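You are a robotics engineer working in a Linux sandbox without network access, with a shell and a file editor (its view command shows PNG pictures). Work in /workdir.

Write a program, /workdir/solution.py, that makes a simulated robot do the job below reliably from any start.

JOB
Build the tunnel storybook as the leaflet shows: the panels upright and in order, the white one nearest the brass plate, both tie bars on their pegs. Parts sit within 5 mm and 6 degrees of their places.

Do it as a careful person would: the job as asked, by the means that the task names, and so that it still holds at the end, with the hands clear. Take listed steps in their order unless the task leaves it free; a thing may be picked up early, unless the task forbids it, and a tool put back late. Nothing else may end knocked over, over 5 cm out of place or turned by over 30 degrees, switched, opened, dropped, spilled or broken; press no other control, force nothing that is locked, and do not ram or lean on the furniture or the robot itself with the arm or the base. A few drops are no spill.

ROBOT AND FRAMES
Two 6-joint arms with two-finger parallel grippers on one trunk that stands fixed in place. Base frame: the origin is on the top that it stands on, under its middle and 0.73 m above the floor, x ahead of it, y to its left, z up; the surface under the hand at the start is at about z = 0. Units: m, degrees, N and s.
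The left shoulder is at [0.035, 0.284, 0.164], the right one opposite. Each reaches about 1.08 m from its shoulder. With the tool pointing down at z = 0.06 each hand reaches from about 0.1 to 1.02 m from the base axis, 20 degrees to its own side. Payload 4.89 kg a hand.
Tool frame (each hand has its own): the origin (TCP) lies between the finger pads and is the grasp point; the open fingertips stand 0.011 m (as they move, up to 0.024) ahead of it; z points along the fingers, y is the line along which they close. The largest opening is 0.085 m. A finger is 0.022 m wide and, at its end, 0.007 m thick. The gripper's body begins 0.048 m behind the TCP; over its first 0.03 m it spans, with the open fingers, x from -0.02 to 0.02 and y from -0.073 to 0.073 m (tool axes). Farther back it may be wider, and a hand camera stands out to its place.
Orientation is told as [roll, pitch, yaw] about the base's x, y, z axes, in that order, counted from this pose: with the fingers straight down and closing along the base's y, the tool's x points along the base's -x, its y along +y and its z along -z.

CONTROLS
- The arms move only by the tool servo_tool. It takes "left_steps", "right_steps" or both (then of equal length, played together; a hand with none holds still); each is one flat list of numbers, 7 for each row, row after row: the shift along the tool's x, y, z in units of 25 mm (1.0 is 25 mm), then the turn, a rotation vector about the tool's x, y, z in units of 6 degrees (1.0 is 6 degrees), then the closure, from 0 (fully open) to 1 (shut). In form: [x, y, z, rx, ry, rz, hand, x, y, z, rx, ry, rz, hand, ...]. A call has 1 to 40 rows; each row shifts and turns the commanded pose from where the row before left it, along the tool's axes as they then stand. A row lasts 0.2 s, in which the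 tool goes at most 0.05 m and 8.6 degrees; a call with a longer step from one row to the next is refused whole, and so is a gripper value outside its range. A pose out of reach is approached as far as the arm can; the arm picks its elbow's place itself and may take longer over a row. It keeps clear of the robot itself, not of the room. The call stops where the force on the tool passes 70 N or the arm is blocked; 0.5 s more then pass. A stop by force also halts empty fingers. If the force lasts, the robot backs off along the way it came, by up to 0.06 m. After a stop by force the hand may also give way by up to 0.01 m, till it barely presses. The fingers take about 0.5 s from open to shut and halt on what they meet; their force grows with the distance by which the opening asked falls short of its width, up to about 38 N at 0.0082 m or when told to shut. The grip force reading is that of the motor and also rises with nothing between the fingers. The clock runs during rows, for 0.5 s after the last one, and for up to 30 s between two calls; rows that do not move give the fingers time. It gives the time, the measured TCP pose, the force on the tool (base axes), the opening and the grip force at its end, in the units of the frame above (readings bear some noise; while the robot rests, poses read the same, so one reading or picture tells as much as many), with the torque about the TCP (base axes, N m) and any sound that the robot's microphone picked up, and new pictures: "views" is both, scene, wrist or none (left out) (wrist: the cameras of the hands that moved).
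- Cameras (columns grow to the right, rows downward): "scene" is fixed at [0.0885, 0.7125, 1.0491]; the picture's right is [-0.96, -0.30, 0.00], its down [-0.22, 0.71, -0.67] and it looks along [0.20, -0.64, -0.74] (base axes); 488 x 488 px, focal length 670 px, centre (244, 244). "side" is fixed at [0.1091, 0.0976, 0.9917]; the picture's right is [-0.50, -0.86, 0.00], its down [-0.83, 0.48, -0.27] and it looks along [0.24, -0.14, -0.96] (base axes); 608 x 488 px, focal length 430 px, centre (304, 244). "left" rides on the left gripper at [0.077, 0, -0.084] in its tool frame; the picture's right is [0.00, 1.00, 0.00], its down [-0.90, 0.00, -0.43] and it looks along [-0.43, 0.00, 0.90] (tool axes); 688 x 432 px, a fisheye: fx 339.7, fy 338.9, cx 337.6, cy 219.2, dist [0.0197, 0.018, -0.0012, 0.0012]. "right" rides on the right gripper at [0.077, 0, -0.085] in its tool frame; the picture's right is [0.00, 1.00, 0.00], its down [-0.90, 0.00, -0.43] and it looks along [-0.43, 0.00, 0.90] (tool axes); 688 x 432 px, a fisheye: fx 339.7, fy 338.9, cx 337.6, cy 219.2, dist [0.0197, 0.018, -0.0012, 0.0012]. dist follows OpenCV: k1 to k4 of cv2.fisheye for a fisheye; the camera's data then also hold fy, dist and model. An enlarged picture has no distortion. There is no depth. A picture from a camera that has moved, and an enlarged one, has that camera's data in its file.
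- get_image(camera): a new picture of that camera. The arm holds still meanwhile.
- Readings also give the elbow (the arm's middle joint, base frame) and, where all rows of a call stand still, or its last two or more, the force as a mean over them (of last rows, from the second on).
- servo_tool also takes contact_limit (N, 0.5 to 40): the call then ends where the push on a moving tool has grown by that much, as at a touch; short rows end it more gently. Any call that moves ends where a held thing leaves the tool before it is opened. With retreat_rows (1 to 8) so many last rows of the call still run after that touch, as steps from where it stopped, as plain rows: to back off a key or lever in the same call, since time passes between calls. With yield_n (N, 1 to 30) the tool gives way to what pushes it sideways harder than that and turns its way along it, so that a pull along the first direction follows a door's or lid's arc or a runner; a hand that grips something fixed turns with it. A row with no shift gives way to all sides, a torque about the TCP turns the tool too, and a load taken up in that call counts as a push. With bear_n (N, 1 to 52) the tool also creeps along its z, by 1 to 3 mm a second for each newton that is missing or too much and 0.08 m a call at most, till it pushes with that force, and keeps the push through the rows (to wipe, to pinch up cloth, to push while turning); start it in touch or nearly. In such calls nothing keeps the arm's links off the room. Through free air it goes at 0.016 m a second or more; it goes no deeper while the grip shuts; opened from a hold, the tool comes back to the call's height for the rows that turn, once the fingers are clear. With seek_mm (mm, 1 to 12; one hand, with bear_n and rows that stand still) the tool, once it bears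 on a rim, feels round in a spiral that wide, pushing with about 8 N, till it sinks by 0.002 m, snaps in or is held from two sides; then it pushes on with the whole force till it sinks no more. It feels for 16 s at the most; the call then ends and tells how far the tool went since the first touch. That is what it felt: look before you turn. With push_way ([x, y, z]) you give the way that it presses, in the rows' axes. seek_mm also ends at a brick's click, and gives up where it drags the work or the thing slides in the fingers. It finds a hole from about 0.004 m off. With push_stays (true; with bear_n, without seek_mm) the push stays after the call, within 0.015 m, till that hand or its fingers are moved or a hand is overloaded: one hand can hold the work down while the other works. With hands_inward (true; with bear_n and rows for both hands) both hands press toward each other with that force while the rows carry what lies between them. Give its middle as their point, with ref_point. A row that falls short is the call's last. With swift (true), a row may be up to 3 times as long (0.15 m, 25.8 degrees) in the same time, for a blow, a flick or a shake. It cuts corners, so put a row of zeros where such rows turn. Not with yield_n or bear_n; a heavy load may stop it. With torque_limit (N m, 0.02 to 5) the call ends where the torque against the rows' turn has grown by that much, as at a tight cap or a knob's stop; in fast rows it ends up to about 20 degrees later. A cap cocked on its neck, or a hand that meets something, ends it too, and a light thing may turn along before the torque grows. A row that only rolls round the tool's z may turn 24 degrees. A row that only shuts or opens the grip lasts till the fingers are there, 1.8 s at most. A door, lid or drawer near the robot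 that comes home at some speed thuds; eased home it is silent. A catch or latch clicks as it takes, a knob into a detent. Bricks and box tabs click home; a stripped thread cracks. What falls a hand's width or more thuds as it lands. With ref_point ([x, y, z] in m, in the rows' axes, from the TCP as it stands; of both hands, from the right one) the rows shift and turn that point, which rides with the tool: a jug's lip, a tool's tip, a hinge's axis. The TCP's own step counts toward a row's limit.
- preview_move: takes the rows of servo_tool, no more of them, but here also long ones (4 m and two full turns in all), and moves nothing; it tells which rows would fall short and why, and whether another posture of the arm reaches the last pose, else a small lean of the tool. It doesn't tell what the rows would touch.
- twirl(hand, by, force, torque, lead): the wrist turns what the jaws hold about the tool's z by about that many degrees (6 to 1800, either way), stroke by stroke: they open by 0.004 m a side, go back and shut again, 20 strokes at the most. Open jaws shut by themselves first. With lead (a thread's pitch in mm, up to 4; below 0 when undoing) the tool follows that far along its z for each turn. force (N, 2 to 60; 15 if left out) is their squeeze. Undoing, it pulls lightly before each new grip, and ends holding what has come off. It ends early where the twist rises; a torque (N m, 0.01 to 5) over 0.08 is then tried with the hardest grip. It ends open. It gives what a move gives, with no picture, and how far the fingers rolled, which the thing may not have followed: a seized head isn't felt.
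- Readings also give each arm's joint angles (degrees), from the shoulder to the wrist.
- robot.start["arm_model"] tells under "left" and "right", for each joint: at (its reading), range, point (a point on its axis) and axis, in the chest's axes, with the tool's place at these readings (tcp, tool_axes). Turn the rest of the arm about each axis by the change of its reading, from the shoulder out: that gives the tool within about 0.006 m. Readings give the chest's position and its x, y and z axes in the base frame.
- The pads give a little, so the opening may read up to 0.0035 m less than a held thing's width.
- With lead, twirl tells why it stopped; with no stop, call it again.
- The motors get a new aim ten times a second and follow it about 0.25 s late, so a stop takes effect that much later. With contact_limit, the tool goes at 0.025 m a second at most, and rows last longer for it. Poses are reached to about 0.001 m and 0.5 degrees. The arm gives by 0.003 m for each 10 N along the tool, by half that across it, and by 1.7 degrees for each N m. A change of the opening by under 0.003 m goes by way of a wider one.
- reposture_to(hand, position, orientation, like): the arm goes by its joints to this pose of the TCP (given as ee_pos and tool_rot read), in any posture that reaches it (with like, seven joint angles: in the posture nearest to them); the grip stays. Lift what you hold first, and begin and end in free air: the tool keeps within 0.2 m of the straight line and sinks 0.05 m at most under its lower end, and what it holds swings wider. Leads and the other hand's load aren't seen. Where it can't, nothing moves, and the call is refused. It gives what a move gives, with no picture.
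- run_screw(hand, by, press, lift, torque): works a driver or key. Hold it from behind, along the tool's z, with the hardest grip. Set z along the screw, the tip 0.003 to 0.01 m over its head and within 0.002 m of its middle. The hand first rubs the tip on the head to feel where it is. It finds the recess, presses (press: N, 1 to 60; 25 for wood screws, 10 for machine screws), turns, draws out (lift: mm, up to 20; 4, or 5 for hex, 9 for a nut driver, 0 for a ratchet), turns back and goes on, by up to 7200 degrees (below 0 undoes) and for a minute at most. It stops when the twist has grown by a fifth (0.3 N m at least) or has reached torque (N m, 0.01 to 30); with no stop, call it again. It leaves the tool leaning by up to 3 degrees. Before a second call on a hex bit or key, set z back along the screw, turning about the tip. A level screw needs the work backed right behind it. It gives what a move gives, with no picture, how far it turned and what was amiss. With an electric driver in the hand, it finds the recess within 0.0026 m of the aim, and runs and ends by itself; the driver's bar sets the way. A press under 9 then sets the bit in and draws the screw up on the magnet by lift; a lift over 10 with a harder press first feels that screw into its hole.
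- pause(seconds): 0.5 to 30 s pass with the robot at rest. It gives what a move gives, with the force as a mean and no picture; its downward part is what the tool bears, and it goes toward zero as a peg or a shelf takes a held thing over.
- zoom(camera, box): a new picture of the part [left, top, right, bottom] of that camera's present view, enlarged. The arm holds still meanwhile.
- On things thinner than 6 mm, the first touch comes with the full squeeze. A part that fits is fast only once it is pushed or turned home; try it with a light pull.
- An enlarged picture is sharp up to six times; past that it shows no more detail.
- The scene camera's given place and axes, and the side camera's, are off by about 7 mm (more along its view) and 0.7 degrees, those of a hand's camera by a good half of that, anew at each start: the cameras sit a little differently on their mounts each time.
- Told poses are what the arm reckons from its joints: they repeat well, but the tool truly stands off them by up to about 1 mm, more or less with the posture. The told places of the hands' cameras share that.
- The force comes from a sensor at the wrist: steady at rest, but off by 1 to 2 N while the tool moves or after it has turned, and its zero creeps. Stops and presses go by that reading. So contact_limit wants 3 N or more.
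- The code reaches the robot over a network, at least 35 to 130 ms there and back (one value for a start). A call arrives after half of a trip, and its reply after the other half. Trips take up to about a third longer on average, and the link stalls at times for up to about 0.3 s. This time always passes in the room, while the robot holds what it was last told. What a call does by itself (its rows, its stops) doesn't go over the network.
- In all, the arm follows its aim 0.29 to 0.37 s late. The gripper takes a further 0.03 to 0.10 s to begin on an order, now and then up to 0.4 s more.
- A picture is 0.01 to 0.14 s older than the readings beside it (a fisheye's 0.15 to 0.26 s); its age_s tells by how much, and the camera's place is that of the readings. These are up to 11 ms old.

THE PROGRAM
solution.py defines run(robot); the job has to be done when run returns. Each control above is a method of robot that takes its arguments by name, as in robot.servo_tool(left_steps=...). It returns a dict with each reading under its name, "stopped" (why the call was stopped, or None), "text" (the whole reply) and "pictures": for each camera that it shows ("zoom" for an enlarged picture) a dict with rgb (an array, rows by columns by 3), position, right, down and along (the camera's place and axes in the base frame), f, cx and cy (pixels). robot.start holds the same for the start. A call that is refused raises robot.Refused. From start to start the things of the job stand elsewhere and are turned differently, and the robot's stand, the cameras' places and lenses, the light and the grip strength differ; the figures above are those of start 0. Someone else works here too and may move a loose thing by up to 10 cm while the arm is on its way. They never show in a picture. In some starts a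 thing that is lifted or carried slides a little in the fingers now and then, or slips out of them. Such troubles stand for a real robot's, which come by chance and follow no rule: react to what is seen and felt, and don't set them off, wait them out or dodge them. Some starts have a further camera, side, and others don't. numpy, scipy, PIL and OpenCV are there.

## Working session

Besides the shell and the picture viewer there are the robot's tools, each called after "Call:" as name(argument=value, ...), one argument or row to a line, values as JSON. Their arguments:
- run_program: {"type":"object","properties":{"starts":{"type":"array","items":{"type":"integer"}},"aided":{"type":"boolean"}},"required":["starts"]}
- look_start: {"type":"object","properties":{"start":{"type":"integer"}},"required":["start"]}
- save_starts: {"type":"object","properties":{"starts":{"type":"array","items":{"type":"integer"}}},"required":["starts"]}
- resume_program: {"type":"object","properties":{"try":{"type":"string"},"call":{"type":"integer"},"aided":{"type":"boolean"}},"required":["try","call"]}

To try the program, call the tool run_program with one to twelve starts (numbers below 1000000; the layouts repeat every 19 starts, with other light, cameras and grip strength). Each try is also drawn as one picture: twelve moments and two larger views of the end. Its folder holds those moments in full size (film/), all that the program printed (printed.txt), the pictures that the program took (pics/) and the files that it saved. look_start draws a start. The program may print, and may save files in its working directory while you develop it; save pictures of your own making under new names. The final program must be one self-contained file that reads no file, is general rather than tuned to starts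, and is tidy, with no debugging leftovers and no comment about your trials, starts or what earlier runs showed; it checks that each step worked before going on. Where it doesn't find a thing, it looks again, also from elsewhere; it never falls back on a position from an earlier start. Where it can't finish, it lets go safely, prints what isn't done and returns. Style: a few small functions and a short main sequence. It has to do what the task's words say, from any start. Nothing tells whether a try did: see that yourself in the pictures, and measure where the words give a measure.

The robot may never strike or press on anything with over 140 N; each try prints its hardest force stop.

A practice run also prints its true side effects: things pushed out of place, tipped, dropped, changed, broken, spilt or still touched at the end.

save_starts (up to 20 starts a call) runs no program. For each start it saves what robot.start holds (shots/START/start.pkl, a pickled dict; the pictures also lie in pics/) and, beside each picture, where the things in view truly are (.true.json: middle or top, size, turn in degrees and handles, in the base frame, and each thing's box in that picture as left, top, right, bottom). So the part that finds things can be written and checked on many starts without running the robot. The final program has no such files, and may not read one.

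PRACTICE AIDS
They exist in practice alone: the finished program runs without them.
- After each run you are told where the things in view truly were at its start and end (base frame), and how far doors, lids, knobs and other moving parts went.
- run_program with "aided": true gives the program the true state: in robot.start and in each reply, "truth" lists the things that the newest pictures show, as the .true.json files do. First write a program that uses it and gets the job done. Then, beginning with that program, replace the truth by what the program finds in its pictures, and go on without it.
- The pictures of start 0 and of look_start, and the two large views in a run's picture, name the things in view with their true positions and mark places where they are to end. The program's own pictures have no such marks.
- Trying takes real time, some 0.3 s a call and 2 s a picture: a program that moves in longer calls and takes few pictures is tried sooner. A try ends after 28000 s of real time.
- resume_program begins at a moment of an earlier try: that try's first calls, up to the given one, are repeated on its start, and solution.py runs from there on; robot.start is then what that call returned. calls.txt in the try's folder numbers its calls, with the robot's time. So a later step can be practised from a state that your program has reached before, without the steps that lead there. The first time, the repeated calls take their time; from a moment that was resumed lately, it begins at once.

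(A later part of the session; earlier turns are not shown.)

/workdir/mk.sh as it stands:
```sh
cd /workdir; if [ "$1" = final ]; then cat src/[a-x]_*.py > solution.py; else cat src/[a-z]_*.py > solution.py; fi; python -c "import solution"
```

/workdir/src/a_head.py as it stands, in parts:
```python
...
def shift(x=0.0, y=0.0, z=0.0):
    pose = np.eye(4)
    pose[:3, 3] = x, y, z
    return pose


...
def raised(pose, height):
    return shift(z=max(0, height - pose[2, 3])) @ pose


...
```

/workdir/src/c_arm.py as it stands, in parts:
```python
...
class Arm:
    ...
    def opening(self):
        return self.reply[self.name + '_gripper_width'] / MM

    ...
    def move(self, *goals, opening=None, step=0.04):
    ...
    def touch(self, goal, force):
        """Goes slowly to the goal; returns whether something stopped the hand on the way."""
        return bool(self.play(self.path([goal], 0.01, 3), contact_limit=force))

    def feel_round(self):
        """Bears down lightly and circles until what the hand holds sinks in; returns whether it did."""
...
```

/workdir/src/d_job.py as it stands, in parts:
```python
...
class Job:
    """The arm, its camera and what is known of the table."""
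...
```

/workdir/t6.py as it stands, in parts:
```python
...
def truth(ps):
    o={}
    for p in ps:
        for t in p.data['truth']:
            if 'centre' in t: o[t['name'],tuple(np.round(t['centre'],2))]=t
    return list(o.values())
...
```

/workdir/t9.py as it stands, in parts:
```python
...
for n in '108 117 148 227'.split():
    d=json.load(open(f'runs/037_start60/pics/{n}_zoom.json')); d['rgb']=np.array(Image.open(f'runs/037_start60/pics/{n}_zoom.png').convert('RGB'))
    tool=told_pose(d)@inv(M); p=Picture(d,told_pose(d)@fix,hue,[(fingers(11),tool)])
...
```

Call:
run_program(
  starts=[69,70,71,72,73,74,75,76,77,78,79,80],
)

```text
start 69: the program ran to its end; ended at 513 s after 276 calls; force stops 1, the hardest at 70 N; side effects: none; picture: runs/040_start69/film.png
truly, at the start (base frame, m): black pleated side middle [0.385, 0.191, 0.069], turned 176.0 degrees; black pleated side middle [0.448, -0.27, 0.069], turned -153.0 degrees; white painted panel middle [0.364, -0.314, 0.051], turned -63.0 degrees; green painted panel middle [0.201, 0.205, 0.051], turned -94.0 degrees; yellow painted panel middle [0.284, -0.355, 0.051], turned -63.0 degrees; teal painted panel middle [0.336, 0.194, 0.051], turned -94.0 degrees; pink painted panel middle [0.404, -0.293, 0.051], turned -63.0 degrees; blue painted panel middle [0.246, 0.201, 0.051], turned -94.0 degrees; red painted panel middle [0.324, -0.334, 0.051], turned -63.0 degrees; orange painted panel middle [0.291, 0.198, 0.051], turned -94.0 degrees; dark tie bar middle [0.172, -0.094, 0.005], turned -98.0 degrees; dark tie bar middle [0.483, -0.068, 0.005], turned -76.0 degrees; storybook leaflet middle [0.624, -0.062, 0.133], turned -90.0 degrees; brown front cover middle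 [0.49, 0.442, 0.014], turned -90.0 degrees; dark wooden plinth middle [0.34, -0.062, 0.019], turned -90.0 degrees; orange page flap middle [0.405, 0.42, 0.012], turned to -0.0 degrees (shut 180.0, open 0.0)
truly, at the end (base frame, m): black pleated side middle [0.341, -0.004, 0.076], turned -90.0 degrees; black pleated side middle [0.341, -0.121, 0.076], turned 90.0 degrees; white painted panel middle [0.365, -0.313, 0.051], turned -63.0 degrees; green painted panel middle [0.156, 0.201, 0.012], turned -93.0 degrees; yellow painted panel middle [0.315, -0.062, 0.078], turned -90.0 degrees; teal painted panel middle [0.333, -0.062, 0.078], turned -90.0 degrees; pink painted panel middle [0.35, -0.063, 0.078], turned -90.0 degrees; blue painted panel middle [0.367, -0.062, 0.078], turned -90.0 degrees; red painted panel middle [0.384, -0.062, 0.078], turned -90.0 degrees; orange painted panel middle [0.4, -0.062, 0.078], turned -90.0 degrees; dark tie bar middle [0.172, -0.094, 0.005], turned -98.0 degrees; dark tie bar middle [0.135, 0.013, 0.005], turned -120.0 degrees; slotted rack middle [0.302, 0.198, 0.01], turned -95.0 degrees; purple page flap middle [0.265, 0.42, 0.012], turned to -0.0 degrees (shut 180.0, open 0.0); purple fold-up page middle [0.21, 0.442, 0.012], turned -90.0 degrees; orange fold-up page middle [0.35, 0.442, 0.012], turned -90.0 degrees
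truly, parts that move: orange page flap turns from 180 (shut) to 0 (open) degrees: -0 at the start, -0 to -0 on the way, -0 at the end; purple page flap turns from 180 (shut) to 0 (open) degrees: -0 at the start, -0 to -0 on the way, -0 at the end
green panel: it does not go in
Stopped: the green panel was not found
Not in place: green panel, white panel, back tie bar, front tie bar

start 70: the program ran to its end; ended at 477 s after 255 calls; force stops 0; side effects: none; picture: runs/040_start70/film.png
truly, at the start (base frame, m): black pleated side middle [0.395, 0.168, 0.069], turned -161.0 degrees; black pleated side middle [0.513, -0.324, 0.069], turned 178.0 degrees; white painted panel middle [0.418, -0.32, 0.051], turned -92.0 degrees; green painted panel middle [0.221, 0.107, 0.051], turned -71.0 degrees; yellow painted panel middle [0.328, -0.317, 0.051], turned -92.0 degrees; teal painted panel middle [0.348, 0.152, 0.051], turned -71.0 degrees; pink painted panel middle [0.463, -0.322, 0.051], turned -92.0 degrees; blue painted panel middle [0.263, 0.122, 0.051], turned -71.0 degrees; red painted panel middle [0.373, -0.319, 0.051], turned -92.0 degrees; orange painted panel middle [0.306, 0.137, 0.051], turned -71.0 degrees; dark tie bar middle [0.137, -0.147, 0.005], turned -113.0 degrees; dark tie bar middle [0.533, -0.093, 0.005], turned -95.0 degrees; storybook leaflet middle [0.669, -0.139, 0.133], turned -88.0 degrees; slotted rack middle [0.426, -0.321, 0.01], turned -92.0 degrees; orange page flap middle [0.455, 0.37, 0.012], turned to -0.0 degrees (shut 180.0, open 0.0); brown front cover middle [0.54, 0.392, 0.014], turned -90.0 degrees
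truly, at the end (base frame, m): black pleated side middle [0.39, -0.171, 0.076], turned 90.0 degrees; black pleated side middle [0.39, -0.055, 0.076], turned -90.0 degrees; white painted panel middle [0.331, -0.113, 0.078], turned -90.0 degrees; green painted panel middle [0.348, -0.113, 0.078], turned -90.0 degrees; yellow painted panel middle [0.365, -0.113, 0.078], turned -90.0 degrees; teal painted panel middle [0.382, -0.113, 0.078], turned -90.0 degrees; pink painted panel middle [0.399, -0.113, 0.078], turned -90.0 degrees; blue painted panel middle [0.416, -0.113, 0.078], turned -90.0 degrees; red painted panel middle [0.433, -0.113, 0.078], turned -90.0 degrees; orange painted panel middle [0.45, -0.113, 0.078], turned -90.0 degrees; dark tie bar middle [0.454, -0.113, 0.131], turned -90.0 degrees; dark tie bar middle [0.325, -0.113, 0.131], turned -90.0 degrees; dark wooden plinth middle [0.391, -0.113, 0.019], turned -90.0 degrees; slotted rack middle [0.424, -0.32, 0.01], turned -92.0 degrees; storybook leaflet middle [0.669, -0.139, 0.133], turned -88.0 degrees; slotted rack middle [0.311, 0.138, 0.01], turned -70.0 degrees
truly, parts that move: orange page flap turns from 180 (shut) to 0 (open) degrees: -0 at the start, -0 to -0 on the way, -0 at the end; purple page flap turns from 180 (shut) to 0 (open) degrees: -0 at the start, -0 to -0 on the way, -0 at the end
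The storybook is built.

start 71: the program ran to its end; ended at 459 s after 253 calls; force stops 0; side effects: none; picture: runs/040_start71/film.png
truly, at the start (base frame, m): black pleated side middle [0.467, 0.091, 0.069], turned 170.0 degrees; black pleated side middle [0.488, -0.335, 0.069], turned -170.0 degrees; white painted panel middle [0.395, -0.351, 0.051], turned -80.0 degrees; green painted panel middle [0.285, 0.124, 0.051], turned -100.0 degrees; yellow painted panel middle [0.306, -0.366, 0.051], turned -80.0 degrees; teal painted panel middle [0.418, 0.1, 0.051], turned -100.0 degrees; pink painted panel middle [0.439, -0.343, 0.051], turned -80.0 degrees; blue painted panel middle [0.329, 0.116, 0.051], turned -100.0 degrees; red painted panel middle [0.35, -0.359, 0.051], turned -80.0 degrees; orange painted panel middle [0.373, 0.108, 0.051], turned -100.0 degrees; dark tie bar middle [0.228, -0.022, 0.005], turned -87.0 degrees; dark tie bar middle [0.522, -0.129, 0.005], turned -87.0 degrees; storybook leaflet middle [0.654, -0.121, 0.133], turned -89.0 degrees; slotted rack middle [0.381, 0.106, 0.01], turned -100.0 degrees; orange page flap middle [0.455, 0.37, 0.012], turned to -0.0 degrees (shut 180.0, open 0.0); brown front cover middle [0.54, 0.392, 0.014], turned -90.0 degrees
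truly, at the end (base frame, m): black pleated side middle [0.39, -0.054, 0.076], turned -90.0 degrees; black pleated side middle [0.391, -0.171, 0.076], turned 90.0 degrees; white painted panel middle [0.331, -0.112, 0.078], turned -90.0 degrees; green painted panel middle [0.349, -0.113, 0.078], turned -90.0 degrees; yellow painted panel middle [0.366, -0.113, 0.078], turned -90.0 degrees; teal painted panel middle [0.383, -0.113, 0.078], turned -90.0 degrees; pink painted panel middle [0.399, -0.113, 0.078], turned -90.0 degrees; blue painted panel middle [0.417, -0.113, 0.078], turned -90.0 degrees; red painted panel middle [0.433, -0.113, 0.078], turned -90.0 degrees; orange painted panel middle [0.45, -0.113, 0.078], turned -90.0 degrees; dark tie bar middle [0.454, -0.112, 0.131], turned -90.0 degrees; dark tie bar middle [0.325, -0.112, 0.131], turned -90.0 degrees; dark wooden plinth middle [0.391, -0.113, 0.019], turned -90.0 degrees; slotted rack middle [0.38, 0.107, 0.01], turned -100.0 degrees; storybook leaflet middle [0.654, -0.121, 0.133], turned -89.0 degrees; slotted rack middle [0.401, -0.35, 0.01], turned -80.0 degrees
truly, parts that move: orange page flap turns from 180 (shut) to 0 (open) degrees: -0 at the start, -0 to -0 on the way, -0 at the end; purple page flap turns from 180 (shut) to 0 (open) degrees: -0 at the start, -0 to -0 on the way, -0 at the end
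The storybook is built.

start 72: the program ran to its end; ended at 447 s after 255 calls; force stops 0; side effects: none; picture: runs/040_start72/film.png
truly, at the start (base frame, m): black pleated side middle [0.457, 0.197, 0.069], turned -180.0 degrees; black pleated side middle [0.411, -0.296, 0.069], turned 174.0 degrees; white painted panel middle [0.317, -0.287, 0.051], turned -96.0 degrees; green painted panel middle [0.273, 0.196, 0.051], turned -90.0 degrees; yellow painted panel middle [0.227, -0.278, 0.051], turned -96.0 degrees; teal painted panel middle [0.408, 0.196, 0.051], turned -90.0 degrees; pink painted panel middle [0.362, -0.291, 0.051], turned -96.0 degrees; blue painted panel middle [0.318, 0.196, 0.051], turned -90.0 degrees; red painted panel middle [0.272, -0.283, 0.051], turned -96.0 degrees; orange painted panel middle [0.363, 0.196, 0.051], turned -90.0 degrees; dark tie bar middle [0.095, 0.051, 0.005], turned 71.0 degrees; dark tie bar middle [0.474, -0.087, 0.005], turned -96.0 degrees; brown front cover middle [0.49, 0.442, 0.014], turned -90.0 degrees; orange page flap middle [0.405, 0.42, 0.012], turned to -0.0 degrees (shut 180.0, open 0.0); storybook leaflet middle [0.607, -0.095, 0.133], turned -89.0 degrees; orange fold-up page middle [0.35, 0.442, 0.012], turned -90.0 degrees
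truly, at the end (base frame, m): black pleated side middle [0.341, -0.004, 0.076], turned -90.0 degrees; black pleated side middle [0.341, -0.121, 0.076], turned 90.0 degrees; white painted panel middle [0.281, -0.063, 0.078], turned -90.0 degrees; green painted panel middle [0.298, -0.063, 0.078], turned -90.0 degrees; yellow painted panel middle [0.316, -0.062, 0.078], turned -90.0 degrees; teal painted panel middle [0.333, -0.063, 0.078], turned -90.0 degrees; pink painted panel middle [0.35, -0.062, 0.078], turned -90.0 degrees; blue painted panel middle [0.366, -0.063, 0.078], turned -90.0 degrees; red painted panel middle [0.383, -0.063, 0.078], turned -90.0 degrees; orange painted panel middle [0.4, -0.063, 0.078], turned -90.0 degrees; dark tie bar middle [0.276, -0.062, 0.131], turned 90.0 degrees; dark tie bar middle [0.406, -0.062, 0.131], turned -90.0 degrees; dark wooden plinth middle [0.341, -0.062, 0.019], turned -90.0 degrees; slotted rack middle [0.33, -0.288, 0.01], turned -96.0 degrees; storybook leaflet middle [0.607, -0.095, 0.133], turned -89.0 degrees; slotted rack middle [0.374, 0.196, 0.01], turned -90.0 degrees
truly, parts that move: orange page flap turns from 180 (shut) to 0 (open) degrees: -0 at the start, -0 to -0 on the way, -0 at the end; purple page flap turns from 180 (shut) to 0 (open) degrees: -0 at the start, -0 to -0 on the way, -0 at the end
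The storybook is built.

start 73: the program ran to its end; ended at 449 s after 253 calls; force stops 0; side effects: none; picture: runs/040_start73/film.png
truly, at the start (base frame, m): black pleated side middle [0.431, 0.191, 0.069], turned -164.0 degrees; black pleated side middle [0.433, -0.35, 0.069], turned 166.0 degrees; white painted panel middle [0.342, -0.326, 0.051], turned -104.0 degrees; green painted panel middle [0.253, 0.141, 0.051], turned -74.0 degrees; yellow painted panel middle [0.254, -0.304, 0.051], turned -104.0 degrees; teal painted panel middle [0.383, 0.178, 0.051], turned -74.0 degrees; pink painted panel middle [0.385, -0.337, 0.051], turned -104.0 degrees; blue painted panel middle [0.297, 0.154, 0.051], turned -74.0 degrees; red painted panel middle [0.298, -0.315, 0.051], turned -104.0 degrees; orange painted panel middle [0.34, 0.166, 0.051], turned -74.0 degrees; dark tie bar middle [0.191, -0.019, 0.005], turned -124.0 degrees; dark tie bar middle [0.145, -0.186, 0.005], turned 175.0 degrees; storybook leaflet middle [0.605, -0.14, 0.133], turned -93.0 degrees; brown front cover middle [0.49, 0.442, 0.014], turned -90.0 degrees; orange page flap middle [0.405, 0.42, 0.012], turned to -0.0 degrees (shut 180.0, open 0.0); orange fold-up page middle [0.35, 0.442, 0.012], turned -90.0 degrees
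truly, at the end (base frame, m): black pleated side middle [0.341, -0.004, 0.076], turned -90.0 degrees; black pleated side middle [0.34, -0.121, 0.076], turned 90.0 degrees; white painted panel middle [0.281, -0.063, 0.078], turned -90.0 degrees; green painted panel middle [0.299, -0.063, 0.078], turned -90.0 degrees; yellow painted panel middle [0.316, -0.063, 0.078], turned -90.0 degrees; teal painted panel middle [0.333, -0.063, 0.078], turned -90.0 degrees; pink painted panel middle [0.349, -0.063, 0.078], turned -90.0 degrees; blue painted panel middle [0.367, -0.063, 0.078], turned -90.0 degrees; red painted panel middle [0.383, -0.063, 0.078], turned -90.0 degrees; orange painted panel middle [0.4, -0.063, 0.078], turned -90.0 degrees; dark tie bar middle [0.405, -0.063, 0.131], turned -90.0 degrees; dark tie bar middle [0.275, -0.063, 0.131], turned 90.0 degrees; dark wooden plinth middle [0.341, -0.063, 0.019], turned -90.0 degrees; storybook leaflet middle [0.605, -0.14, 0.133], turned -93.0 degrees; slotted rack middle [0.351, -0.329, 0.01], turned -104.0 degrees; slotted rack middle [0.347, 0.168, 0.01], turned -74.0 degrees
truly, parts that move: orange page flap turns from 180 (shut) to 0 (open) degrees: -0 at the start, -0 to -0 on the way, -0 at the end; purple page flap turns from 180 (shut) to 0 (open) degrees: -0 at the start, -0 to -0 on the way, -0 at the end
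The storybook is built.

start 74: the program ran to its end; ended at 461 s after 262 calls; force stops 0; side effects: none; picture: runs/040_start74/film.png
truly, at the start (base frame, m): black pleated side middle [0.379, 0.166, 0.069], turned 165.0 degrees; black pleated side middle [0.394, -0.328, 0.069], turned 173.0 degrees; white painted panel middle [0.3, -0.317, 0.051], turned -97.0 degrees; green painted panel middle [0.201, 0.213, 0.051], turned -105.0 degrees; yellow painted panel middle [0.211, -0.305, 0.051], turned -97.0 degrees; teal painted panel middle [0.331, 0.178, 0.051], turned -105.0 degrees; pink painted panel middle [0.345, -0.322, 0.051], turned -97.0 degrees; blue painted panel middle [0.244, 0.201, 0.051], turned -105.0 degrees; red painted panel middle [0.256, -0.311, 0.051], turned -97.0 degrees; orange painted panel middle [0.288, 0.19, 0.051], turned -105.0 degrees; dark tie bar middle [0.135, 0.006, 0.005], turned -176.0 degrees; dark tie bar middle [0.479, 0.008, 0.005], turned -89.0 degrees; brown front cover middle [0.49, 0.442, 0.014], turned -90.0 degrees; storybook leaflet middle [0.617, -0.018, 0.133], turned -89.0 degrees; orange page flap middle [0.405, 0.42, 0.012], turned to -0.0 degrees (shut 180.0, open 0.0); binding leaflet middle [0.624, 0.713, 0.133], turned -90.0 degrees
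truly, at the end (base frame, m): black pleated side middle [0.341, -0.004, 0.076], turned -90.0 degrees; black pleated side middle [0.341, -0.121, 0.076], turned 90.0 degrees; white painted panel middle [0.281, -0.063, 0.078], turned -90.0 degrees; green painted panel middle [0.299, -0.063, 0.078], turned -90.0 degrees; yellow painted panel middle [0.316, -0.062, 0.078], turned -90.0 degrees; teal painted panel middle [0.333, -0.063, 0.078], turned -90.0 degrees; pink painted panel middle [0.349, -0.063, 0.078], turned -90.0 degrees; blue painted panel middle [0.367, -0.063, 0.078], turned -90.0 degrees; red painted panel middle [0.383, -0.063, 0.078], turned -90.0 degrees; orange painted panel middle [0.4, -0.063, 0.078], turned -90.0 degrees; dark tie bar middle [0.275, -0.063, 0.131], turned -90.0 degrees; dark tie bar middle [0.405, -0.063, 0.131], turned -90.0 degrees; dark wooden plinth middle [0.341, -0.063, 0.019], turned -90.0 degrees; slotted rack middle [0.295, 0.188, 0.01], turned -105.0 degrees; storybook leaflet middle [0.617, -0.018, 0.133], turned -89.0 degrees; slotted rack middle [0.31, -0.318, 0.01], turned -97.0 degrees
truly, parts that move: orange page flap turns from 180 (shut) to 0 (open) degrees: -0 at the start, -0 to -0 on the way, -0 at the end; purple page flap turns from 180 (shut) to 0 (open) degrees: -0 at the start, -0 to -0 on the way, -0 at the end
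yellow panel: stopped in row 8 (left hand): the held thing left the tool; the commanded pose is now the measured one
The storybook is built.

start 75: the program ran to its end; ended at 448 s after 253 calls; force stops 0; side effects: none; picture: runs/040_start75/film.png
truly, at the start (base frame, m): black pleated side middle [0.401, 0.079, 0.069], turned -178.0 degrees; black pleated side middle [0.473, -0.36, 0.069], turned 171.0 degrees; white painted panel middle [0.379, -0.345, 0.051], turned -99.0 degrees; green painted panel middle [0.216, 0.074, 0.051], turned -88.0 degrees; yellow painted panel middle [0.291, -0.331, 0.051], turned -99.0 degrees; teal painted panel middle [0.351, 0.078, 0.051], turned -88.0 degrees; pink painted panel middle [0.424, -0.352, 0.051], turned -99.0 degrees; blue painted panel middle [0.261, 0.075, 0.051], turned -88.0 degrees; red painted panel middle [0.335, -0.338, 0.051], turned -99.0 degrees; orange painted panel middle [0.306, 0.076, 0.051], turned -88.0 degrees; dark tie bar middle [0.114, -0.102, 0.005], turned 61.0 degrees; dark tie bar middle [0.516, -0.12, 0.005], turned -89.0 degrees; storybook leaflet middle [0.657, -0.034, 0.133], turned -86.0 degrees; brown front cover middle [0.54, 0.393, 0.014], turned -90.0 degrees; orange page flap middle [0.455, 0.37, 0.012], turned to -0.0 degrees (shut 180.0, open 0.0); slotted rack middle [0.314, 0.077, 0.01], turned -88.0 degrees
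truly, at the end (base frame, m): black pleated side middle [0.391, -0.053, 0.076], turned -90.0 degrees; black pleated side middle [0.391, -0.17, 0.076], turned 90.0 degrees; white painted panel middle [0.331, -0.113, 0.078], turned -90.0 degrees; green painted panel middle [0.348, -0.112, 0.078], turned -90.0 degrees; yellow painted panel middle [0.366, -0.112, 0.078], turned -90.0 degrees; teal painted panel middle [0.383, -0.112, 0.078], turned -90.0 degrees; pink painted panel middle [0.4, -0.112, 0.078], turned -90.0 degrees; blue painted panel middle [0.417, -0.112, 0.078], turned -90.0 degrees; red painted panel middle [0.433, -0.112, 0.078], turned -90.0 degrees; orange painted panel middle [0.45, -0.112, 0.078], turned -90.0 degrees; dark tie bar middle [0.326, -0.111, 0.131], turned 90.0 degrees; dark tie bar middle [0.456, -0.111, 0.131], turned -90.0 degrees; dark wooden plinth middle [0.391, -0.112, 0.019], turned -90.0 degrees; slotted rack middle [0.315, 0.077, 0.01], turned -89.0 degrees; slotted rack middle [0.389, -0.346, 0.01], turned -99.0 degrees; storybook leaflet middle [0.657, -0.034, 0.133], turned -86.0 degrees
truly, parts that move: orange page flap turns from 180 (shut) to 0 (open) degrees: -0 at the start, -0 to -0 on the way, -0 at the end; purple page flap turns from 180 (shut) to 0 (open) degrees: -0 at the start, -0 to -0 on the way, -0 at the end
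The storybook is built.

start 76: the program ran to its end; ended at 457 s after 269 calls; force stops 1, the hardest at 70 N; side effects: none; picture: runs/040_start76/film.png
truly, at the start (base frame, m): black pleated side middle [0.457, 0.128, 0.069], turned 167.0 degrees; black pleated side middle [0.452, -0.294, 0.069], turned 176.0 degrees; white painted panel middle [0.357, -0.288, 0.051], turned -94.0 degrees; green painted panel middle [0.277, 0.169, 0.051], turned -103.0 degrees; yellow painted panel middle [0.268, -0.283, 0.051], turned -94.0 degrees; teal painted panel middle [0.409, 0.139, 0.051], turned -103.0 degrees; pink painted panel middle [0.402, -0.291, 0.051], turned -94.0 degrees; blue painted panel middle [0.321, 0.159, 0.051], turned -103.0 degrees; red painted panel middle [0.312, -0.286, 0.051], turned -94.0 degrees; orange painted panel middle [0.365, 0.149, 0.051], turned -103.0 degrees; dark tie bar middle [0.167, -0.347, 0.005], turned 80.0 degrees; dark tie bar middle [0.473, -0.094, 0.005], turned 80.0 degrees; storybook leaflet middle [0.624, -0.062, 0.133], turned -90.0 degrees; slotted rack middle [0.373, 0.147, 0.01], turned -103.0 degrees; dark wooden plinth middle [0.34, -0.062, 0.019], turned -90.0 degrees; slotted rack middle [0.365, -0.289, 0.01], turned -94.0 degrees
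truly, at the end (base frame, m): black pleated side middle [0.34, -0.004, 0.076], turned -90.0 degrees; black pleated side middle [0.34, -0.121, 0.076], turned 90.0 degrees; white painted panel middle [0.282, -0.063, 0.078], turned -90.0 degrees; green painted panel middle [0.298, -0.063, 0.078], turned -90.0 degrees; yellow painted panel middle [0.316, -0.062, 0.078], turned -90.0 degrees; teal painted panel middle [0.333, -0.063, 0.078], turned -90.0 degrees; pink painted panel middle [0.35, -0.063, 0.078], turned -90.0 degrees; blue painted panel middle [0.366, -0.063, 0.078], turned -90.0 degrees; red painted panel middle [0.384, -0.063, 0.078], turned -90.0 degrees; orange painted panel middle [0.4, -0.063, 0.078], turned -90.0 degrees; dark tie bar middle [0.275, -0.062, 0.131], turned 90.0 degrees; dark tie bar middle [0.404, -0.062, 0.131], turned 90.0 degrees; dark wooden plinth middle [0.341, -0.063, 0.019], turned -90.0 degrees; slotted rack middle [0.371, 0.147, 0.01], turned -103.0 degrees; slotted rack middle [0.365, -0.289, 0.01], turned -94.0 degrees; storybook leaflet middle [0.624, -0.062, 0.133], turned -90.0 degrees
truly, parts that move: orange page flap turns from 180 (shut) to 0 (open) degrees: -0 at the start, -0 to -0 on the way, -0 at the end; purple page flap turns from 180 (shut) to 0 (open) degrees: -0 at the start, -0 to -0 on the way, -0 at the end
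The storybook is built.

start 77: the program ran to its end; ended at 447 s after 253 calls; force stops 0; side effects: none; picture: runs/040_start77/film.png
truly, at the start (base frame, m): black pleated side middle [0.501, 0.162, 0.069], turned -175.0 degrees; black pleated side middle [0.457, -0.307, 0.069], turned -176.0 degrees; white painted panel middle [0.362, -0.314, 0.051], turned -86.0 degrees; green painted panel middle [0.317, 0.146, 0.051], turned -85.0 degrees; yellow painted panel middle [0.272, -0.321, 0.051], turned -86.0 degrees; teal painted panel middle [0.452, 0.158, 0.051], turned -85.0 degrees; pink painted panel middle [0.407, -0.311, 0.051], turned -86.0 degrees; blue painted panel middle [0.362, 0.15, 0.051], turned -85.0 degrees; red painted panel middle [0.317, -0.317, 0.051], turned -86.0 degrees; orange painted panel middle [0.407, 0.154, 0.051], turned -85.0 degrees; dark tie bar middle [0.18, -0.067, 0.005], turned 81.0 degrees; dark tie bar middle [0.528, -0.055, 0.005], turned -93.0 degrees; brown front cover middle [0.54, 0.442, 0.014], turned -90.0 degrees; orange page flap middle [0.455, 0.42, 0.012], turned to -0.0 degrees (shut 180.0, open 0.0); storybook leaflet middle [0.671, -0.031, 0.133], turned -89.0 degrees; orange fold-up page middle [0.4, 0.442, 0.012], turned -90.0 degrees
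truly, at the end (base frame, m): black pleated side middle [0.391, -0.121, 0.076], turned 90.0 degrees; black pleated side middle [0.39, -0.004, 0.076], turned -90.0 degrees; white painted panel middle [0.332, -0.063, 0.078], turned -90.0 degrees; green painted panel middle [0.349, -0.063, 0.078], turned -90.0 degrees; yellow painted panel middle [0.365, -0.063, 0.078], turned -90.0 degrees; teal painted panel middle [0.382, -0.063, 0.078], turned -90.0 degrees; pink painted panel middle [0.399, -0.063, 0.078], turned -90.0 degrees; blue painted panel middle [0.416, -0.063, 0.078], turned -90.0 degrees; red painted panel middle [0.433, -0.063, 0.078], turned -90.0 degrees; orange painted panel middle [0.45, -0.063, 0.078], turned -90.0 degrees; dark tie bar middle [0.454, -0.063, 0.131], turned 91.0 degrees; dark tie bar middle [0.325, -0.063, 0.131], turned -90.0 degrees; dark wooden plinth middle [0.391, -0.063, 0.019], turned -90.0 degrees; slotted rack middle [0.367, -0.314, 0.01], turned -86.0 degrees; slotted rack middle [0.413, 0.155, 0.01], turned -85.0 degrees; storybook leaflet middle [0.671, -0.031, 0.133], turned -89.0 degrees
truly, parts that move: orange page flap turns from 180 (shut) to 0 (open) degrees: -0 at the start, -0 to -0 on the way, -0 at the end; purple page flap turns from 180 (shut) to 0 (open) degrees: -0 at the start, -0 to -0 on the way, -0 at the end
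The storybook is built.

start 78: the program ran to its end; ended at 467 s after 253 calls; force stops 0; side effects: none; picture: runs/040_start78/film.png
truly, at the start (base frame, m): black pleated side middle [0.33, 0.039, 0.069], turned 177.0 degrees; black pleated side middle [0.403, -0.39, 0.069], turned -163.0 degrees; white painted panel middle [0.312, -0.417, 0.051], turned -73.0 degrees; green painted panel middle [0.146, 0.05, 0.051], turned -93.0 degrees; yellow painted panel middle [0.226, -0.442, 0.051], turned -73.0 degrees; teal painted panel middle [0.281, 0.042, 0.051], turned -93.0 degrees; pink painted panel middle [0.355, -0.404, 0.051], turned -73.0 degrees; blue painted panel middle [0.191, 0.047, 0.051], turned -93.0 degrees; red painted panel middle [0.269, -0.429, 0.051], turned -73.0 degrees; orange painted panel middle [0.236, 0.045, 0.051], turned -93.0 degrees; dark tie bar middle [0.096, -0.151, 0.005], turned -2.0 degrees; dark tie bar middle [0.419, -0.152, 0.005], turned -72.0 degrees; storybook leaflet middle [0.572, -0.192, 0.133], turned -92.0 degrees; slotted rack middle [0.32, -0.414, 0.01], turned -73.0 degrees; brown front cover middle [0.44, 0.342, 0.014], turned -90.0 degrees; slotted rack middle [0.244, 0.044, 0.01], turned -93.0 degrees
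truly, at the end (base frame, m): black pleated side middle [0.291, -0.104, 0.076], turned -90.0 degrees; black pleated side middle [0.291, -0.221, 0.076], turned 90.0 degrees; white painted panel middle [0.231, -0.162, 0.078], turned -90.0 degrees; green painted panel middle [0.248, -0.162, 0.078], turned -90.0 degrees; yellow painted panel middle [0.266, -0.162, 0.078], turned -90.0 degrees; teal painted panel middle [0.282, -0.162, 0.078], turned -90.0 degrees; pink painted panel middle [0.3, -0.162, 0.078], turned -90.0 degrees; blue painted panel middle [0.316, -0.162, 0.078], turned -90.0 degrees; red painted panel middle [0.334, -0.162, 0.078], turned -90.0 degrees; orange painted panel middle [0.35, -0.163, 0.078], turned -90.0 degrees; dark tie bar middle [0.226, -0.163, 0.131], turned -90.0 degrees; dark tie bar middle [0.356, -0.163, 0.131], turned -90.0 degrees; dark wooden plinth middle [0.291, -0.162, 0.019], turned -90.0 degrees; slotted rack middle [0.245, 0.044, 0.01], turned -93.0 degrees; slotted rack middle [0.321, -0.414, 0.01], turned -72.0 degrees; storybook leaflet middle [0.572, -0.192, 0.133], turned -92.0 degrees
truly, parts that move: orange page flap turns from 180 (shut) to 0 (open) degrees: -0 at the start, -0 to -0 on the way, -0 at the end; purple page flap turns from 180 (shut) to 0 (open) degrees: -0 at the start, -0 to -0 on the way, -0 at the end
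The storybook is built.

start 79: the program ran to its end; ended at 301 s after 200 calls; force stops 0; side effects: none; picture: runs/040_start79/film.png
truly, at the start (base frame, m): black pleated side middle [0.514, 0.127, 0.069], turned 173.0 degrees; black pleated side middle [0.403, -0.319, 0.069], turned -156.0 degrees; white painted panel middle [0.316, -0.357, 0.051], turned -66.0 degrees; green painted panel middle [0.33, 0.149, 0.051], turned -97.0 degrees; yellow painted panel middle [0.234, -0.393, 0.051], turned -66.0 degrees; teal painted panel middle [0.464, 0.133, 0.051], turned -97.0 degrees; pink painted panel middle [0.357, -0.339, 0.051], turned -66.0 degrees; blue painted panel middle [0.375, 0.143, 0.051], turned -97.0 degrees; red painted panel middle [0.275, -0.375, 0.051], turned -66.0 degrees; orange painted panel middle [0.42, 0.138, 0.051], turned -97.0 degrees; dark tie bar middle [0.212, -0.079, 0.005], turned -179.0 degrees; dark tie bar middle [0.534, -0.178, 0.005], turned -92.0 degrees; storybook leaflet middle [0.674, -0.112, 0.133], turned -90.0 degrees; slotted rack middle [0.428, 0.137, 0.01], turned -97.0 degrees; orange page flap middle [0.455, 0.37, 0.012], turned to -0.0 degrees (shut 180.0, open 0.0); brown front cover middle [0.54, 0.392, 0.014], turned -90.0 degrees
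truly, at the end (base frame, m): black pleated side middle [0.391, -0.054, 0.076], turned -90.0 degrees; black pleated side middle [0.392, -0.17, 0.086], turned 90.0 degrees; white painted panel middle [0.317, -0.356, 0.051], turned -66.0 degrees; green painted panel middle [0.331, 0.149, 0.051], turned -97.0 degrees; yellow painted panel middle [0.234, -0.393, 0.051], turned -66.0 degrees; teal painted panel middle [0.465, 0.133, 0.051], turned -97.0 degrees; pink painted panel middle [0.358, -0.338, 0.051], turned -66.0 degrees; blue painted panel middle [0.376, 0.143, 0.051], turned -97.0 degrees; red painted panel middle [0.275, -0.374, 0.051], turned -66.0 degrees; orange painted panel middle [0.42, 0.138, 0.051], turned -97.0 degrees; dark tie bar middle [0.212, -0.079, 0.005], turned -179.0 degrees; dark tie bar middle [0.185, -0.001, 0.005], turned -180.0 degrees
truly, parts that move: orange page flap turns from 180 (shut) to 0 (open) degrees: -0 at the start, -0 to -0 on the way, -0 at the end; purple page flap turns from 180 (shut) to 0 (open) degrees: -0 at the start, -0 to -0 on the way, -0 at the end
Stopped: the right side was not found
Not in place: right side, orange panel, red panel, blue panel, pink panel, teal panel, yellow panel, green panel, white panel, back tie bar, front tie bar

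start 80: the program ran to its end; ended at 444 s after 253 calls; force stops 0; side effects: none; picture: runs/040_start80/film.png
truly, at the start (base frame, m): black pleated side middle [0.421, 0.22, 0.069], turned -149.0 degrees; black pleated side middle [0.51, -0.306, 0.069], turned 173.0 degrees; white painted panel middle [0.416, -0.294, 0.051], turned -97.0 degrees; green painted panel middle [0.262, 0.126, 0.051], turned -59.0 degrees; yellow painted panel middle [0.326, -0.283, 0.051], turned -97.0 degrees; teal painted panel middle [0.378, 0.195, 0.051], turned -59.0 degrees; pink painted panel middle [0.46, -0.3, 0.051], turned -97.0 degrees; blue painted panel middle [0.301, 0.149, 0.051], turned -59.0 degrees; red painted panel middle [0.371, -0.288, 0.051], turned -97.0 degrees; orange painted panel middle [0.34, 0.172, 0.051], turned -59.0 degrees; dark tie bar middle [0.175, -0.317, 0.005], turned -154.0 degrees; dark tie bar middle [0.524, -0.079, 0.005], turned -103.0 degrees; storybook leaflet middle [0.672, -0.067, 0.133], turned -90.0 degrees; slotted rack middle [0.424, -0.295, 0.01], turned -97.0 degrees; dark wooden plinth middle [0.39, -0.062, 0.019], turned -90.0 degrees; brown front cover middle [0.54, 0.442, 0.014], turned -90.0 degrees
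truly, at the end (base frame, m): black pleated side middle [0.39, -0.005, 0.076], turned -90.0 degrees; black pleated side middle [0.39, -0.121, 0.076], turned 90.0 degrees; white painted panel middle [0.331, -0.063, 0.078], turned -90.0 degrees; green painted panel middle [0.348, -0.063, 0.078], turned -90.0 degrees; yellow painted panel middle [0.365, -0.063, 0.078], turned -90.0 degrees; teal painted panel middle [0.382, -0.063, 0.078], turned -90.0 degrees; pink painted panel middle [0.399, -0.063, 0.078], turned -90.0 degrees; blue painted panel middle [0.416, -0.063, 0.078], turned -90.0 degrees; red painted panel middle [0.433, -0.063, 0.078], turned -90.0 degrees; orange painted panel middle [0.45, -0.063, 0.078], turned -90.0 degrees; dark tie bar middle [0.325, -0.063, 0.131], turned -90.0 degrees; dark tie bar middle [0.454, -0.064, 0.131], turned -90.0 degrees; dark wooden plinth middle [0.391, -0.063, 0.019], turned -90.0 degrees; slotted rack middle [0.422, -0.295, 0.01], turned -98.0 degrees; slotted rack middle [0.345, 0.175, 0.01], turned -60.0 degrees; storybook leaflet middle [0.672, -0.067, 0.133], turned -90.0 degrees
truly, parts that move: purple page flap turns from 180 (shut) to 0 (open) degrees: -0 at the start, -0 to -0 on the way, -0 at the end; orange page flap turns from 180 (shut) to 0 (open) degrees: -0 at the start, -0 to -0 on the way, -0 at the end
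The storybook is built.
```

```bash
cd /workdir
for s in 69 76 79; do echo $s; awk '{d=$2-p; p=$2; if (d>6.6 && $4 ~ /servo/) printf "%s:%.0f ",$1,d; if ($4 ~ /get_im/) printf "G%s ",$1}' runs/040_start$s/calls.txt; echo; done; pr() { awk -v a=$2 -v b=$3 '{d=$2-p; p=$2; if ($1>=a && $1<=b) printf "%s:%.1f%s ",$1,d,substr($4,1,1)}' runs/$1/calls.txt; echo; }; pr 040_start69 200 232; pr 040_start76 215 270; pr 040_start79 68 95;  pr 037_start57 215 270
```

```text
69
G6 G9 G12 G15 G18 199:17 G211 G214 G217 G220 G223 G245 G248 G251 G254 G257 
76
G6 G9 G12 G15 G18 
79
G6 G9 G12 G15 G18 84:17 G97 G100 G103 G106 G109 G168 G171 G174 G177 G180 
200:1.8s 201:1.9s 202:0.1p 203:1.6s 204:0.1z 205:0.8p 206:6.0s 207:0.1z 208:2.1s 209:0.1p 210:3.5s 211:0.1g 212:0.1p 213:2.2s 214:0.1g 215:0.1p 216:1.9s 217:0.1g 218:0.1p 219:2.0s 220:0.1g 221:0.1p 222:2.3s 223:0.1g 224:10.5p 225:3.5s 226:0.1z 227:0.9p 228:5.9s 229:0.1z 230:0.8p 231:1.5s 232:0.1z 
215:1.8s 216:0.1z 217:0.7p 218:1.8s 219:0.1z 220:0.4p 221:1.6s 222:6.4s 223:1.6s 224:3.0s 225:2.3s 226:1.4s 227:0.1z 228:1.7s 229:2.4s 230:1.6s 231:1.6s 232:0.1p 233:1.7s 234:0.1z 235:0.4p 236:3.1s 237:0.1z 238:0.4p 239:0.1p 240:0.1p 241:0.1p 242:0.1p 243:0.1p 244:0.1p 245:0.1p 246:0.0p 247:0.1p 248:0.1p 249:0.1p 250:0.1p 251:0.1p 252:0.1p 253:0.1p 254:0.0p 255:1.8s 256:6.4s 257:1.5s 258:3.2s 259:2.7s 260:1.4s 261:0.1z 262:1.7s 263:2.5s 264:1.5s 265:1.6s 266:0.1p 267:1.7s 268:0.1z 269:1.9s 
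68:0.1p 69:1.6s 70:0.1z 71:0.6p 72:3.0s 73:0.1z 74:0.7p 75:1.7s 76:2.9s 77:1.8s 78:2.8s 79:4.4s 80:1.3s 81:0.1z 82:2.1s 83:1.9s 84:16.7s 85:1.1s 86:1.6s 87:1.8s 88:0.0p 89:1.6s 90:0.1z 91:0.7p 92:5.9s 93:0.1z 94:2.0s 95:0.1p 
215:1.7s 216:0.1z 217:0.7p 218:2.7s 219:0.0z 220:0.4p 221:0.0p 222:0.1p 223:0.0p 224:0.1p 225:0.0p 226:0.0p 227:0.1p 228:0.0p 229:0.1p 230:0.0p 231:0.1p 232:0.0p 233:0.1p 234:0.0p 235:0.1p 236:0.0p 237:0.0p 238:1.8s 239:6.3s 240:1.6s 241:3.1s 242:3.0s 243:1.3s 244:0.0z 245:1.7s 246:2.5s 247:1.5s 248:1.6s 249:0.0p 250:1.8s 251:0.0z 252:0.3p 253:2.6s 254:0.0z 255:0.4p 256:1.5s 257:6.5s 258:1.5s 259:2.9s 260:1.8s 261:1.3s 262:0.1z 263:1.6s 264:2.5s 265:1.5s 266:1.6s 267:0.0p 268:1.8s 269:0.0z 270:1.9s 
```

```bash
cd /workdir; cat > pr.sh <<'E'
awk -v a=$2 -v b=$3 '{d=$2-p; p=$2; if ($1>=a && $1<=b && $4 !~ /prev/) {if ($4 ~ /zoom/) printf "Z%s ",$1; else printf "%.1f ",d}}' runs/$1/calls.txt; echo
E
sh pr.sh 040_start76 34 216; echo; sh pr.sh 040_start69 34 204; cat > src/y_test.py <<'E'
def resumed(robot):
    robot.start['arm_model']={'left':{'point':[[0.06,0.42,0]]},'right':{'point':[[0.06,-0.42,0]]}}
    robot.start['pictures']=robot.get_image(camera='left')['pictures']
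    return Job(robot)
def run(robot):
    LOG(robot.start['stopped'])
    job=resumed(robot); arm=job.arm; arm.closure=1
    name='black pleated side' if arm.opening()>8 else 'green painted panel'
    def tr(tag):
        LOG(tag,arm.reply['left_ee_pos'],arm.reply['left_tool_rot'],arm.reply['left_contact_force'],arm.reply['left_torque'],arm.opening(),[(t['centre'],t['yaw'],t['tilt']) for t in D.truth[name]],D.truth['dark wooden plinth'][0]['centre'])
    tr('at')
    if arm.opening()>8:
        start=arm.pose; arm.feel_round(); tr('seek'); arm.touch(shift(z=-.02)@arm.pose,7); tr('touch')
        arm.move(shift(z=arm.pose[2,3]-start[2,3])@start); tr('back'); arm.touch(shift(z=-.02)@arm.pose,7); tr('touch')
    else:
        arm.move(raised(arm.pose,.26),step=.02); tr('up'); robot.get_image(camera='left')
E
sh mk.sh
```

```text
Z34 2.2 Z37 1.6 6.4 1.6 3.0 2.8 1.3 Z45 2.4 2.4 1.5 3.0 1.4 Z52 2.8 Z55 1.8 2.7 1.5 2.8 4.0 1.3 Z63 2.2 2.8 1.6 1.9 1.6 Z70 3.6 Z73 1.7 2.7 1.5 2.8 3.6 1.3 Z81 2.2 2.7 1.6 1.9 1.5 Z88 3.4 Z91 2.0 3.4 1.6 2.8 2.4 1.6 5.6 1.4 2.0 1.7 Z104 2.4 Z107 1.9 3.4 1.6 2.7 2.4 1.6 5.8 1.3 2.0 1.8 Z120 2.4 Z123 2.0 3.5 1.5 2.8 2.3 1.6 5.7 1.4 1.9 1.7 Z136 2.3 Z139 1.9 3.4 1.8 2.8 2.3 1.6 5.8 1.8 1.9 1.8 Z152 2.5 Z155 1.9 3.5 1.5 2.8 2.4 1.5 6.0 1.3 2.0 1.8 Z168 2.3 Z171 2.0 3.4 1.6 2.8 2.3 1.6 5.7 1.8 1.9 1.8 Z184 2.3 Z187 1.9 3.5 1.5 2.8 2.3 1.6 5.8 1.3 2.2 1.8 Z200 2.3 Z203 1.9 3.4 1.6 2.8 2.4 1.6 5.7 1.4 1.9 1.8 Z216 

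Z34 2.2 Z37 1.5 6.5 1.5 3.0 3.0 1.3 Z45 2.3 2.4 1.6 2.9 1.4 Z52 2.8 Z55 1.8 2.6 1.6 2.8 3.7 1.4 Z63 2.1 2.7 1.6 1.9 1.6 Z70 3.0 Z73 1.7 2.7 1.5 2.8 4.4 1.3 Z81 2.1 2.8 1.6 1.9 1.6 Z88 3.6 Z91 2.0 3.4 1.6 2.7 2.8 1.5 5.7 1.4 2.0 1.5 Z104 2.7 Z107 2.0 3.4 1.6 2.7 2.6 1.5 5.6 1.3 2.0 1.6 Z120 2.8 Z123 1.9 3.5 1.5 2.8 2.7 1.6 5.7 1.4 2.0 1.5 Z136 2.6 Z139 1.9 3.5 1.9 2.8 2.3 1.6 5.7 1.4 1.9 1.6 Z152 2.6 Z155 2.0 3.4 1.6 2.7 2.6 1.5 5.7 1.3 2.0 1.5 Z168 2.8 Z171 2.0 3.4 1.6 2.7 2.8 1.6 5.7 1.3 2.0 1.6 Z184 2.8 Z187 1.9 3.4 1.6 2.8 2.7 1.6 2.0 1.8 3.7 6.4 17.4 1.8 1.9 1.6 Z204 
```

Call:
resume_program(
  try="040_start79",
  call=83,
  aided=true,
)

```text
start 79: the program ran to its end; ended at 173 s after 5 calls; force stops 0; side effects: tb side is still touched; picture: runs/041_start79/film.png
truly, at the start (base frame, m): black pleated side middle [0.514, 0.127, 0.069], turned 173.0 degrees; black pleated side middle [0.403, -0.319, 0.069], turned -156.0 degrees; white painted panel middle [0.316, -0.357, 0.051], turned -66.0 degrees; green painted panel middle [0.33, 0.149, 0.051], turned -97.0 degrees; yellow painted panel middle [0.234, -0.393, 0.051], turned -66.0 degrees; teal painted panel middle [0.464, 0.133, 0.051], turned -97.0 degrees; pink painted panel middle [0.357, -0.339, 0.051], turned -66.0 degrees; blue painted panel middle [0.375, 0.143, 0.051], turned -97.0 degrees; red painted panel middle [0.275, -0.375, 0.051], turned -66.0 degrees; orange painted panel middle [0.42, 0.138, 0.051], turned -97.0 degrees; dark tie bar middle [0.212, -0.079, 0.005], turned -179.0 degrees; dark tie bar middle [0.534, -0.178, 0.005], turned -92.0 degrees; storybook leaflet middle [0.674, -0.112, 0.133], turned -90.0 degrees; slotted rack middle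 [0.428, 0.137, 0.01], turned -97.0 degrees; orange page flap middle [0.455, 0.37, 0.012], turned to -0.0 degrees (shut 180.0, open 0.0); brown front cover middle [0.54, 0.392, 0.014], turned -90.0 degrees
truly, at the end (base frame, m): black pleated side middle [0.391, -0.055, 0.076], turned -90.0 degrees; black pleated side middle [0.391, -0.172, 0.076], turned 90.0 degrees; white painted panel middle [0.317, -0.356, 0.051], turned -66.0 degrees; green painted panel middle [0.331, 0.149, 0.051], turned -97.0 degrees; yellow painted panel middle [0.234, -0.393, 0.051], turned -66.0 degrees; teal painted panel middle [0.465, 0.133, 0.051], turned -97.0 degrees; pink painted panel middle [0.358, -0.338, 0.051], turned -66.0 degrees; blue painted panel middle [0.376, 0.143, 0.051], turned -97.0 degrees; red painted panel middle [0.275, -0.374, 0.051], turned -66.0 degrees; orange painted panel middle [0.42, 0.138, 0.051], turned -97.0 degrees; dark tie bar middle [0.212, -0.079, 0.005], turned -179.0 degrees; dark tie bar middle [0.185, -0.001, 0.005], turned -180.0 degrees; dark wooden plinth middle [0.39, -0.113, 0.019], turned -90.0 degrees; slotted rack middle [0.324, -0.353, 0.01], turned -66.0 degrees; storybook leaflet middle [0.674, -0.112, 0.133], turned -90.0 degrees; slotted rack middle [0.428, 0.137, 0.01], turned -97.0 degrees
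truly, parts that move: orange page flap turns from 180 (shut) to 0 (open) degrees: -0 at the start, -0 to -0 on the way, -0 at the end; purple page flap turns from 180 (shut) to 0 (open) degrees: -0 at the start, -0 to -0 on the way, -0 at the end
```

```bash
cd /workdir; cat runs/041_start79/o.txt | cut -c1-300
```

```text
stopped in row 4 (left hand): the force on the tool changed by as much as was asked; the commanded pose now lies on the row's line, as far along as the tool got
at [0.3918, -0.1717, 0.1438] [0.1, 0.3, -179.7] [0.1, 0.1, 1.4] [-0.02, -0.16, 0.01] 14.0 [([0.39, -0.055, 0.076], -90.0, 1), ([0.392, -0.171, 0.095], 90.0, 1)] [0.39, -0.113, 0.019]
  SEEK : [-0.0022, -0.001, -0.0191]
c
seek [0.3889, -0.1726, 0.1245] [-0.8, -1.0, -179.9] [0.8, 0.0, 1.1] [-0.05, 0.0, 0.01] 14.0 [([0.39, -0.055, 0.076], -90.0, 1), ([0.389, -0.172, 0.076], 90.0, 1)] [0.389, -0.112, 0.019]
  touch 1 20.0
touch [0.3889, -0.1726, 0.1245] [-0.8, -1.0, -179.9] [0.5, 0.2, 1.1] [-0.03, 0.03, 0.0] 14.0 [([0.39, -0.055, 0.076], -90.0, 1), ([0.389, -0.172, 0.076], 90.0, 1)] [0.389, -0.112, 0.019]
back [0.3908, -0.1718, 0.125] [-0.1, -0.6, -179.8] [-2.6, 0.7, 0.6] [0.02, 0.48, 0.0] 14.0 [([0.391, -0.055, 0.076], -90.0, 1), ([0.391, -0.172, 0.076], 90.0, 0)] [0.39, -0.113, 0.019]
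  touch 1 20.1
touch [0.391, -0.1719, 0.1247] [-0.1, -0.5, -179.8] [-0.7, 0.1, 1.2] [0.03, 0.25, 0.0] 14.0 [([0.391, -0.055, 0.076], -90.0, 1), ([0.391, -0.172, 0.076], 90.0, 0)] [0.39, -0.113, 0.019]
END calls 5 t 172.5 real 23 cpu 0
```

```bash
cd /workdir; ls runs/040_start79/pics/*zoom.png | sed 's/.*\///; s/_zoom.png//' | tr '\n' ' '; echo; ls runs/040_start69/pics/*zoom.png | sed 's/.*\///; s/_zoom.png//' | tr '\n' ' '; python - <<'E'
import cv2,numpy as np,glob
f=sorted(glob.glob('runs/040_start79/pics/*zoom.png'))
ims=[cv2.resize(cv2.imread(n),(560,350)) for n in f[14:18]]+[cv2.resize(cv2.imread(n),(560,350)) for n in sorted(glob.glob('runs/040_start79/pics/*left.png'))[6:10:3]]
im=np.vstack([np.hstack(ims[i*2:i*2+2]) for i in range(3)]); cv2.imwrite('pics/a.png',(255*(im/255)**.6).astype('uint8'))
E
```

```text
023 026 028 031 033 036 038 040 044 054 063 066 076 085 088 098 108 112 136 145 209 213 219 223 
023 026 028 031 033 036 038 040 044 054 063 066 076 085 088 098 106 109 125 128 143 146 161 164 179 182 197 200 214 218 237 240 260 264 267 270 273 277 297 300 303 306 309 313 
```

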